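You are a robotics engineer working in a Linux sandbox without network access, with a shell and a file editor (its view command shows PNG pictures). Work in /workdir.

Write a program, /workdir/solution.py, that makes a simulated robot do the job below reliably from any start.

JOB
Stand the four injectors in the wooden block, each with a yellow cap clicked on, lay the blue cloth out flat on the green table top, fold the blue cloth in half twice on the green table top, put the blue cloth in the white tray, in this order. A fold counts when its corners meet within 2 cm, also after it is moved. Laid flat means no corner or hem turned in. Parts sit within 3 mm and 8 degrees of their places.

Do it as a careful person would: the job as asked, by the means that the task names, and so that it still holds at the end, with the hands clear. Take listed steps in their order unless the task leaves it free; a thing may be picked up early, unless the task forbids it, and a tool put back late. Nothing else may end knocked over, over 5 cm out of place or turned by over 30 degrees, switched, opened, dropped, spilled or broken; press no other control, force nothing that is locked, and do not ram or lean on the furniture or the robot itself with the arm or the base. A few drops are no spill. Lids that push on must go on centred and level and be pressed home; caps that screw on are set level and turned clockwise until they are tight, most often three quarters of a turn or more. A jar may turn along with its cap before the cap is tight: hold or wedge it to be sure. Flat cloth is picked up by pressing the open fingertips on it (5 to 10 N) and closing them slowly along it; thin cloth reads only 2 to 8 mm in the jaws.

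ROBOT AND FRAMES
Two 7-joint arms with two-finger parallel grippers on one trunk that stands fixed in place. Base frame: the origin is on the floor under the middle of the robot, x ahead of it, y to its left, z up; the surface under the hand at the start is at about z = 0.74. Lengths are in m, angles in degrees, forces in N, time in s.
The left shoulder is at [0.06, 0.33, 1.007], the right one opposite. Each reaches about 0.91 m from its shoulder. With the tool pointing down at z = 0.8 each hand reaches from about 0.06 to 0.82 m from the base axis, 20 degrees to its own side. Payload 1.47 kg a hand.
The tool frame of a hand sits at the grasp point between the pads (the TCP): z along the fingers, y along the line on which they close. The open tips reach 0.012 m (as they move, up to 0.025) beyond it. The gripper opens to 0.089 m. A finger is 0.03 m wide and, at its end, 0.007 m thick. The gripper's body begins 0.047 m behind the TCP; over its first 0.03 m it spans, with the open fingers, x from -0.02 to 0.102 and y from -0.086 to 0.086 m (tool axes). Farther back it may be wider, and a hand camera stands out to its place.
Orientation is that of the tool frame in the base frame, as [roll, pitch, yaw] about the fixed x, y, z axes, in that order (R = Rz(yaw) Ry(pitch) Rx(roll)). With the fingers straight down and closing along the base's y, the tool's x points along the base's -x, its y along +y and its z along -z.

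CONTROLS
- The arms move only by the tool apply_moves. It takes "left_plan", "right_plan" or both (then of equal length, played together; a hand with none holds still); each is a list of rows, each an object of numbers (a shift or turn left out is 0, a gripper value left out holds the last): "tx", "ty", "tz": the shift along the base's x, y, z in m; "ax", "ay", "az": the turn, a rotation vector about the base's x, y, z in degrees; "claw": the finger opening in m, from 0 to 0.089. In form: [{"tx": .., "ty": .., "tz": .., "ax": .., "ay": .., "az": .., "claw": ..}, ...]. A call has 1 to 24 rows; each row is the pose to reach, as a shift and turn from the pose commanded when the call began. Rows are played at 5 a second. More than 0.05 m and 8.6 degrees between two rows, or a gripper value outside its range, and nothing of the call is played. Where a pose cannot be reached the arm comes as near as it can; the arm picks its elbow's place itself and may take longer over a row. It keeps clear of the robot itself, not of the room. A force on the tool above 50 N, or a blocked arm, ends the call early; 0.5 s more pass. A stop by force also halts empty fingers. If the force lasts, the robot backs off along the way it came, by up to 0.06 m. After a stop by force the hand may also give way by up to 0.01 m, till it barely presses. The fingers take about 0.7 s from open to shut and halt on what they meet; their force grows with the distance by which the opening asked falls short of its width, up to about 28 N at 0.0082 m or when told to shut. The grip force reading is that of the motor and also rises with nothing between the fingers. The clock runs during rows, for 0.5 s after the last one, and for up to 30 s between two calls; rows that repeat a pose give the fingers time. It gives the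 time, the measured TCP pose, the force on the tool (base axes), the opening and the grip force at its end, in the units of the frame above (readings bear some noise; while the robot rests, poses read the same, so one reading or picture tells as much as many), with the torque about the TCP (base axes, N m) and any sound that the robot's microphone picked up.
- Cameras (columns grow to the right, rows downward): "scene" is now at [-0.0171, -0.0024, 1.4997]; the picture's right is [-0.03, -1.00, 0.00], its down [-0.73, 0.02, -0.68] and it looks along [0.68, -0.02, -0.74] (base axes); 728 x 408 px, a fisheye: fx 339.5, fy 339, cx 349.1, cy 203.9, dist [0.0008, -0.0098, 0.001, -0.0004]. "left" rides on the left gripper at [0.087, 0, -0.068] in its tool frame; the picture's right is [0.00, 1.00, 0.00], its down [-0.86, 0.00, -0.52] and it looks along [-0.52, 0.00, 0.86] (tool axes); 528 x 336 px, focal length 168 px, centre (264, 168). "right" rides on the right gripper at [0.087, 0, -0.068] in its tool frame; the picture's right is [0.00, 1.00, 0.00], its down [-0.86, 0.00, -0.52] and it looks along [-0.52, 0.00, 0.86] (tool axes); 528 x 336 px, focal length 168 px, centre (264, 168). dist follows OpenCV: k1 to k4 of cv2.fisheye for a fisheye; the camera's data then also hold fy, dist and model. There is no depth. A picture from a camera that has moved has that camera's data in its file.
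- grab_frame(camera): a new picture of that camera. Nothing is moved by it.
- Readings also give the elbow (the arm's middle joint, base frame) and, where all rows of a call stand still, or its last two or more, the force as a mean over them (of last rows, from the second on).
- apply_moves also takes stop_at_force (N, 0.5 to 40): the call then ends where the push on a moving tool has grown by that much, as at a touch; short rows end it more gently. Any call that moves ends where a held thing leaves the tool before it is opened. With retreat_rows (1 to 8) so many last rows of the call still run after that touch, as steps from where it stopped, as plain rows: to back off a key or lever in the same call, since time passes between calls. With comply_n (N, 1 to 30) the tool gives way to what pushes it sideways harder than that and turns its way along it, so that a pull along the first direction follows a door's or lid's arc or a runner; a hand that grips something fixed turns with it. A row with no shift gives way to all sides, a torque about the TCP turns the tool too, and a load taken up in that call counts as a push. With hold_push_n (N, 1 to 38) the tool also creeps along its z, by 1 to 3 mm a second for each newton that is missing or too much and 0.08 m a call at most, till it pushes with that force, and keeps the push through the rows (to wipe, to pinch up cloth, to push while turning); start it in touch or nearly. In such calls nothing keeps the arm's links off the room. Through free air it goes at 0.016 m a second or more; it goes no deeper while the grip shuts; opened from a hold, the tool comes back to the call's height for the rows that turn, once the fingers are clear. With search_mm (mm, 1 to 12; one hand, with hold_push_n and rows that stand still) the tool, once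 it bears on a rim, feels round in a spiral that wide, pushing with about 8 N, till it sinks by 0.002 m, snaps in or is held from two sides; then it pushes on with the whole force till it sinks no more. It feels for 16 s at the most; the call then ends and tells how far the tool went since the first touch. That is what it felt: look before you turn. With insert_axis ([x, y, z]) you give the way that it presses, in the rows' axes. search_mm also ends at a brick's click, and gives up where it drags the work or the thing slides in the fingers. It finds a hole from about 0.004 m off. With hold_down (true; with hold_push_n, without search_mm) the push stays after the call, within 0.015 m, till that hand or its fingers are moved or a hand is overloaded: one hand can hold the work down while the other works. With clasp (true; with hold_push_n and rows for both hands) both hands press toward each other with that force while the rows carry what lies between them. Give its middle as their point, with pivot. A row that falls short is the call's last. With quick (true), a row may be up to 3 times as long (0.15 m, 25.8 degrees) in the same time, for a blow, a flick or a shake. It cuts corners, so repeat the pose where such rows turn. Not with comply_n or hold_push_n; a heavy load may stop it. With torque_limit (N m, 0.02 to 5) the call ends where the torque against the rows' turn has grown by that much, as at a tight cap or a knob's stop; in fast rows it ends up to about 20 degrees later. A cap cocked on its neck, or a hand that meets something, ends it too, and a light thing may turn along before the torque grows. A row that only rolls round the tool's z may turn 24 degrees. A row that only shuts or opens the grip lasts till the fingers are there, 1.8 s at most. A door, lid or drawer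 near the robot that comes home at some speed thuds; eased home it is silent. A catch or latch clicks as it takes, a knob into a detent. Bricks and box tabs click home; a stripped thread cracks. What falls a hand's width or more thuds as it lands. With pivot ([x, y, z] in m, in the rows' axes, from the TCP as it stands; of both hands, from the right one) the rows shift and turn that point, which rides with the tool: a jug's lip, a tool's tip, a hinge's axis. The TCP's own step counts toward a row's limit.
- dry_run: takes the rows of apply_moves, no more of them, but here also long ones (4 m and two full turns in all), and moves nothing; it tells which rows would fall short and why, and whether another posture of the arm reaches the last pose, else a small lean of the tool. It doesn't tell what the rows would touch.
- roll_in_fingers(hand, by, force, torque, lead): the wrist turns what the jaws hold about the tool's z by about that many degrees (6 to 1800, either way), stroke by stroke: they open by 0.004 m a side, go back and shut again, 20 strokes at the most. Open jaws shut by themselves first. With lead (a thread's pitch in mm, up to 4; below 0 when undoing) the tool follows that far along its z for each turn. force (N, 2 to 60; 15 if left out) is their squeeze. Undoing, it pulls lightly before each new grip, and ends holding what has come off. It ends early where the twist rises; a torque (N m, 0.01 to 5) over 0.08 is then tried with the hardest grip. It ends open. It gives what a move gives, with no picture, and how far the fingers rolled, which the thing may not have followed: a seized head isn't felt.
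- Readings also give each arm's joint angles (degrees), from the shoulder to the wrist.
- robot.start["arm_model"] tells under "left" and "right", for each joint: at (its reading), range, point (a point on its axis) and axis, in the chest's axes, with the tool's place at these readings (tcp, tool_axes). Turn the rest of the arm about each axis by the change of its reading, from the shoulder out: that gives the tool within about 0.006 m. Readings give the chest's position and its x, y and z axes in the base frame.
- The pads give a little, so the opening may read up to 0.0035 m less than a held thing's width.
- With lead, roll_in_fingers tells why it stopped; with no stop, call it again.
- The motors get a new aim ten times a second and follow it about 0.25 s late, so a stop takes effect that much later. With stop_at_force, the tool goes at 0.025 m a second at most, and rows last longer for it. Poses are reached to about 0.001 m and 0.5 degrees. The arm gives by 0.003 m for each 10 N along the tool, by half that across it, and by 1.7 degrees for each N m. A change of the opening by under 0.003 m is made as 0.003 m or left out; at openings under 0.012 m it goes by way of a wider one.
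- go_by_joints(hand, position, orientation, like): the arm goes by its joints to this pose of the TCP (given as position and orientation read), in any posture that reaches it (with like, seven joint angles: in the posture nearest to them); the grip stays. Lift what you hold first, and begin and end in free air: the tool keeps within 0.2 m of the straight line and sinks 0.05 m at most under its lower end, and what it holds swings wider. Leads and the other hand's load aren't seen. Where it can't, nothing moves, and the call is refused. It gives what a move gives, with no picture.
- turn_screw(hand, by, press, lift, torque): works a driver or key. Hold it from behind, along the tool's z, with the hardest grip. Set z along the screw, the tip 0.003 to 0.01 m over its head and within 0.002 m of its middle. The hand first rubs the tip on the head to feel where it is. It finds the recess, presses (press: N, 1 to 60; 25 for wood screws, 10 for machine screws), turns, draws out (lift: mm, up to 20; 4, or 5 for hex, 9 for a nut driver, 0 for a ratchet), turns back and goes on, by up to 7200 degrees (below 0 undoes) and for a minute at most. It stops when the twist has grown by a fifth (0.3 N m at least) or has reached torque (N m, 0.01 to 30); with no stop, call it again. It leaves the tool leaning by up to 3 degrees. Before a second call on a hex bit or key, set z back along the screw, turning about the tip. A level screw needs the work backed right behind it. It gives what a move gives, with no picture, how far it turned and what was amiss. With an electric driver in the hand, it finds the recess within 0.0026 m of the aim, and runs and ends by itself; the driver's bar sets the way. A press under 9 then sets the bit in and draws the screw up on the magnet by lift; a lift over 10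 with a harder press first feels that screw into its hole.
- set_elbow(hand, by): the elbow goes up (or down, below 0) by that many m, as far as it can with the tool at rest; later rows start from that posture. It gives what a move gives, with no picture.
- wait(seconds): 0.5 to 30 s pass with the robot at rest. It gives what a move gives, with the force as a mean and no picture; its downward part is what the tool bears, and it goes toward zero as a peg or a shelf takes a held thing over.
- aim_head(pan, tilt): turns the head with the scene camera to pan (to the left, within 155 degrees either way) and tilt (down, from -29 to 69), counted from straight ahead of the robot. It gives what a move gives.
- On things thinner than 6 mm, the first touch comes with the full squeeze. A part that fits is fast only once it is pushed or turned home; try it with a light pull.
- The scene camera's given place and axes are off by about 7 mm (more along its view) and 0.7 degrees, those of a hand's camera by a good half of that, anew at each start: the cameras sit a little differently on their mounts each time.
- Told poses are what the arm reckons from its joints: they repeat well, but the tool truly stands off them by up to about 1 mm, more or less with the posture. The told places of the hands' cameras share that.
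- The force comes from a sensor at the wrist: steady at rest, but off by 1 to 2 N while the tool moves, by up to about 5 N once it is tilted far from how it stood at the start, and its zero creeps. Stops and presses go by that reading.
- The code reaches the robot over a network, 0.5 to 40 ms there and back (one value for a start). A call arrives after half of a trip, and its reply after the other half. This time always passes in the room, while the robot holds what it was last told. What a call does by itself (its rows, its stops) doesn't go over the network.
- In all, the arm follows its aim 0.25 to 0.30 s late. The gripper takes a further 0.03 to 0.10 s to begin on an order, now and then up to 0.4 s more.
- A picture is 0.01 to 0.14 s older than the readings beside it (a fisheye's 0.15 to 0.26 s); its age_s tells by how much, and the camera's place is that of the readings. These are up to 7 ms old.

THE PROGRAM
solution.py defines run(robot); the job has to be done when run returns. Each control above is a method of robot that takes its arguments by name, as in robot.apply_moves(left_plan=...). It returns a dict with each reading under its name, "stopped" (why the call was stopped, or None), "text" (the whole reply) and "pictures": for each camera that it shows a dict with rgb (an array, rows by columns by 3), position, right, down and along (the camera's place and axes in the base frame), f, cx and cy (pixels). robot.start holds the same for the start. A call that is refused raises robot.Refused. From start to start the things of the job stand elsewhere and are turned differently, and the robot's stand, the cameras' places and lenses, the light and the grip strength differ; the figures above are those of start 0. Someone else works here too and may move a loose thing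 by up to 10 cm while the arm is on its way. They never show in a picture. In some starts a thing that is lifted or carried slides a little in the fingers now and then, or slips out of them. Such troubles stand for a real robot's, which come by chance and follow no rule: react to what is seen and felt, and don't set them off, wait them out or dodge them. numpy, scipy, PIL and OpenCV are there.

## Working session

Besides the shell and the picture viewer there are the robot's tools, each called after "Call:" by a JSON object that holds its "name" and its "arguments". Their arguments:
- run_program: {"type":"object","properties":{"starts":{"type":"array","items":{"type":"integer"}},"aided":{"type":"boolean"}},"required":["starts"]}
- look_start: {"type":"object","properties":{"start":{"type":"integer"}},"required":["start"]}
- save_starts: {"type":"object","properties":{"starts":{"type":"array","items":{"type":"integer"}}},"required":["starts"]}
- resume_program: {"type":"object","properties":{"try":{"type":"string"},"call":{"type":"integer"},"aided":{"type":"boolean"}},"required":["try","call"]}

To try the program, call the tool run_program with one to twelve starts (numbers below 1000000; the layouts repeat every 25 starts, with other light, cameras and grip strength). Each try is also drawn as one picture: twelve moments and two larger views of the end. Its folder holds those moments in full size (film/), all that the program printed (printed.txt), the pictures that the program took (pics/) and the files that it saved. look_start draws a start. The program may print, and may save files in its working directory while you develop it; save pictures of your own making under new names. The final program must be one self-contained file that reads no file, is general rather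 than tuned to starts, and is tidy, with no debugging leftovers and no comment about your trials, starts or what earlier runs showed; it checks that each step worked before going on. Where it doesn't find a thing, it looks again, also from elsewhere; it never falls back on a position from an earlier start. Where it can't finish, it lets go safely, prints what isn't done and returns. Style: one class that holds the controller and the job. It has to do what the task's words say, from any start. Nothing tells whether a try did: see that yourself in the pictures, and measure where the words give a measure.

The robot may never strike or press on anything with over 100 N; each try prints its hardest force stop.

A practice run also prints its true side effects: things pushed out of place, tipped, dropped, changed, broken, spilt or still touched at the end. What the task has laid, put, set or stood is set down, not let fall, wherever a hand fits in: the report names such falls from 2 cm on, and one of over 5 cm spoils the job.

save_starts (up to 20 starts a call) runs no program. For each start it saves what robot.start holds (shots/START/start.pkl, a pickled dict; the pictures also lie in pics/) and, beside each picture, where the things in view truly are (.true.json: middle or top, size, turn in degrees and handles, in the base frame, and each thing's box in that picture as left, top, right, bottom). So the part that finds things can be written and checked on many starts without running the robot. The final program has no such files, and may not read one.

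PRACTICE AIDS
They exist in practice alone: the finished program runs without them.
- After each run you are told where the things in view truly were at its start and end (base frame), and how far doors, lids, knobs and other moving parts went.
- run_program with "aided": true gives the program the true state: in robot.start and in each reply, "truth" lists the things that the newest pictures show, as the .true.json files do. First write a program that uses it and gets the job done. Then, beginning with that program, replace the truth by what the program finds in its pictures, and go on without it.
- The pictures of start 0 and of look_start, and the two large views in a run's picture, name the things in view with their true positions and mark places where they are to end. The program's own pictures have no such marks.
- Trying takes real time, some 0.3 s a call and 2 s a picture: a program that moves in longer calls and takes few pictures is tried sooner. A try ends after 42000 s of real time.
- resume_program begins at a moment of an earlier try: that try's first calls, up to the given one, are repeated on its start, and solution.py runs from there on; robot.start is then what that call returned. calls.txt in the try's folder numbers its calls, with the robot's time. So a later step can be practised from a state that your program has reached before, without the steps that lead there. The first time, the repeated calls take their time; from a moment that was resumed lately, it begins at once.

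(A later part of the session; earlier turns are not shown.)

```bash
cd /workdir; cmp solution.py dev/final_c.txt && python3 -m py_compile solution.py && echo "same as final build, compiles"; grep -nE "DEBUG|truth|open\(|pickle|imwrite" solution.py | head; grep -nE "^class |^def run" solution.py; for d in runs/164_start*; do echo "== $d"; cut -c1-200 $d/printed.txt | sort | uniq -c | sort -rn | head -14; done
```

```text
same as final build, compiles
1569:    def in_the_open(self, thing):
1599:        if cap.kind != "cap" or cap.axis[2] > 0.5 or cap.sure < 0.15 and not self.in_the_open(cap):
1613:        return self.in_the_open(thing) or self.lay_out(thing, Record(**{**vars(scene), "boxes": boxes, "things": things})) is not None
28:class Trouble(Exception):
963:class Job:
2359:def run(robot):
== runs/164_start1015
      1 Stopped, as the blue cloth does not come to lie flat. Not done: lay the blue cloth out flat; fold it in half twice; put it in the white tray.
== runs/164_start1016
      1 Done: stand the injectors in the block with their caps clicked on; lay the blue cloth out flat; fold it in half twice; put it in the white tray.
== runs/164_start1017
      1 Done: stand the injectors in the block with their caps clicked on; lay the blue cloth out flat; fold it in half twice; put it in the white tray.
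== runs/164_start1018
      1 Done: stand the injectors in the block with their caps clicked on; lay the blue cloth out flat; fold it in half twice; put it in the white tray.
== runs/164_start1019
      1 Done: stand the injectors in the block with their caps clicked on; lay the blue cloth out flat; fold it in half twice; put it in the white tray.
== runs/164_start1020
      1 Done: stand the injectors in the block with their caps clicked on; lay the blue cloth out flat; fold it in half twice; put it in the white tray.
== runs/164_start1021
      1 Done: stand the injectors in the block with their caps clicked on; lay the blue cloth out flat; fold it in half twice; put it in the white tray.
== runs/164_start1022
      1 Stopped, as the blue cloth does not come to lie flat. Not done: lay the blue cloth out flat; fold it in half twice; put it in the white tray.
== runs/164_start1023
      1 Done: stand the injectors in the block with their caps clicked on; lay the blue cloth out flat; fold it in half twice; put it in the white tray.
== runs/164_start1024
      1 Done: stand the injectors in the block with their caps clicked on; lay the blue cloth out flat; fold it in half twice; put it in the white tray.
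```

```bash
cd /workdir; ls runs/164_start1016; for d in runs/164_start*; do echo "== $d: $(grep -ciE 'slip|left the|leaves the|thud|fell' $d/calls.txt) in calls.txt"; grep -ihoE '.{0,60}(slip|left the|leaves the|thud|fell).{0,60}' $d/*.txt | head -5; done; head -c 900 runs/164_start1016/calls.txt
```

```text
calls.txt
film
film.png
pics
printed.txt
solution.py
== runs/164_start1015: 0 in calls.txt
== runs/164_start1016: 0 in calls.txt
== runs/164_start1017: 0 in calls.txt
== runs/164_start1018: 0 in calls.txt
== runs/164_start1019: 0 in calls.txt
== runs/164_start1020: 0 in calls.txt
== runs/164_start1021: 0 in calls.txt
== runs/164_start1022: 0 in calls.txt
== runs/164_start1023: 0 in calls.txt
== runs/164_start1024: 0 in calls.txt
1 3.4 s go_by_joints
2 4.2 s apply_moves
3 8.1 s go_by_joints
4 8.9 s apply_moves
5 9.9 s wait
6 9.9 s grab_frame
7 11.0 s wait
8 11.0 s grab_frame
9 13.8 s apply_moves
10 17.6 s apply_moves
11 18.6 s wait
12 18.6 s grab_frame
13 21.4 s apply_moves
14 22.4 s wait
15 22.4 s grab_frame
16 25.2 s apply_moves
17 26.2 s wait
18 26.2 s grab_frame
19 29.7 s apply_moves
20 30.7 s wait
21 30.7 s grab_frame
22 33.5 s apply_moves
23 34.5 s wait
24 34.5 s grab_frame
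25 37.5 s apply_moves
26 38.5 s wait
27 38.5 s grab_frame
28 44.8 s apply_moves
29 50.0 s apply_moves
30 51.0 s wait
31 51.0 s grab_frame
32 53.8 s apply_moves
33 54.8 s wait
34 54.8 s grab_frame
35 57.6 s apply_moves
36 58.6 s wait
37 58.6 s grab_frame
38 62.0 s apply_moves
39 63.0 s wait
40 63.0 s grab_frame
41 65.8 s apply_moves
42 66.8 s wait
43 66.8 s grab_frame
44 69.8 s apply_moves
45 70.8 s wait
46 70.8 s grab_frame
47 75.5 s app
```

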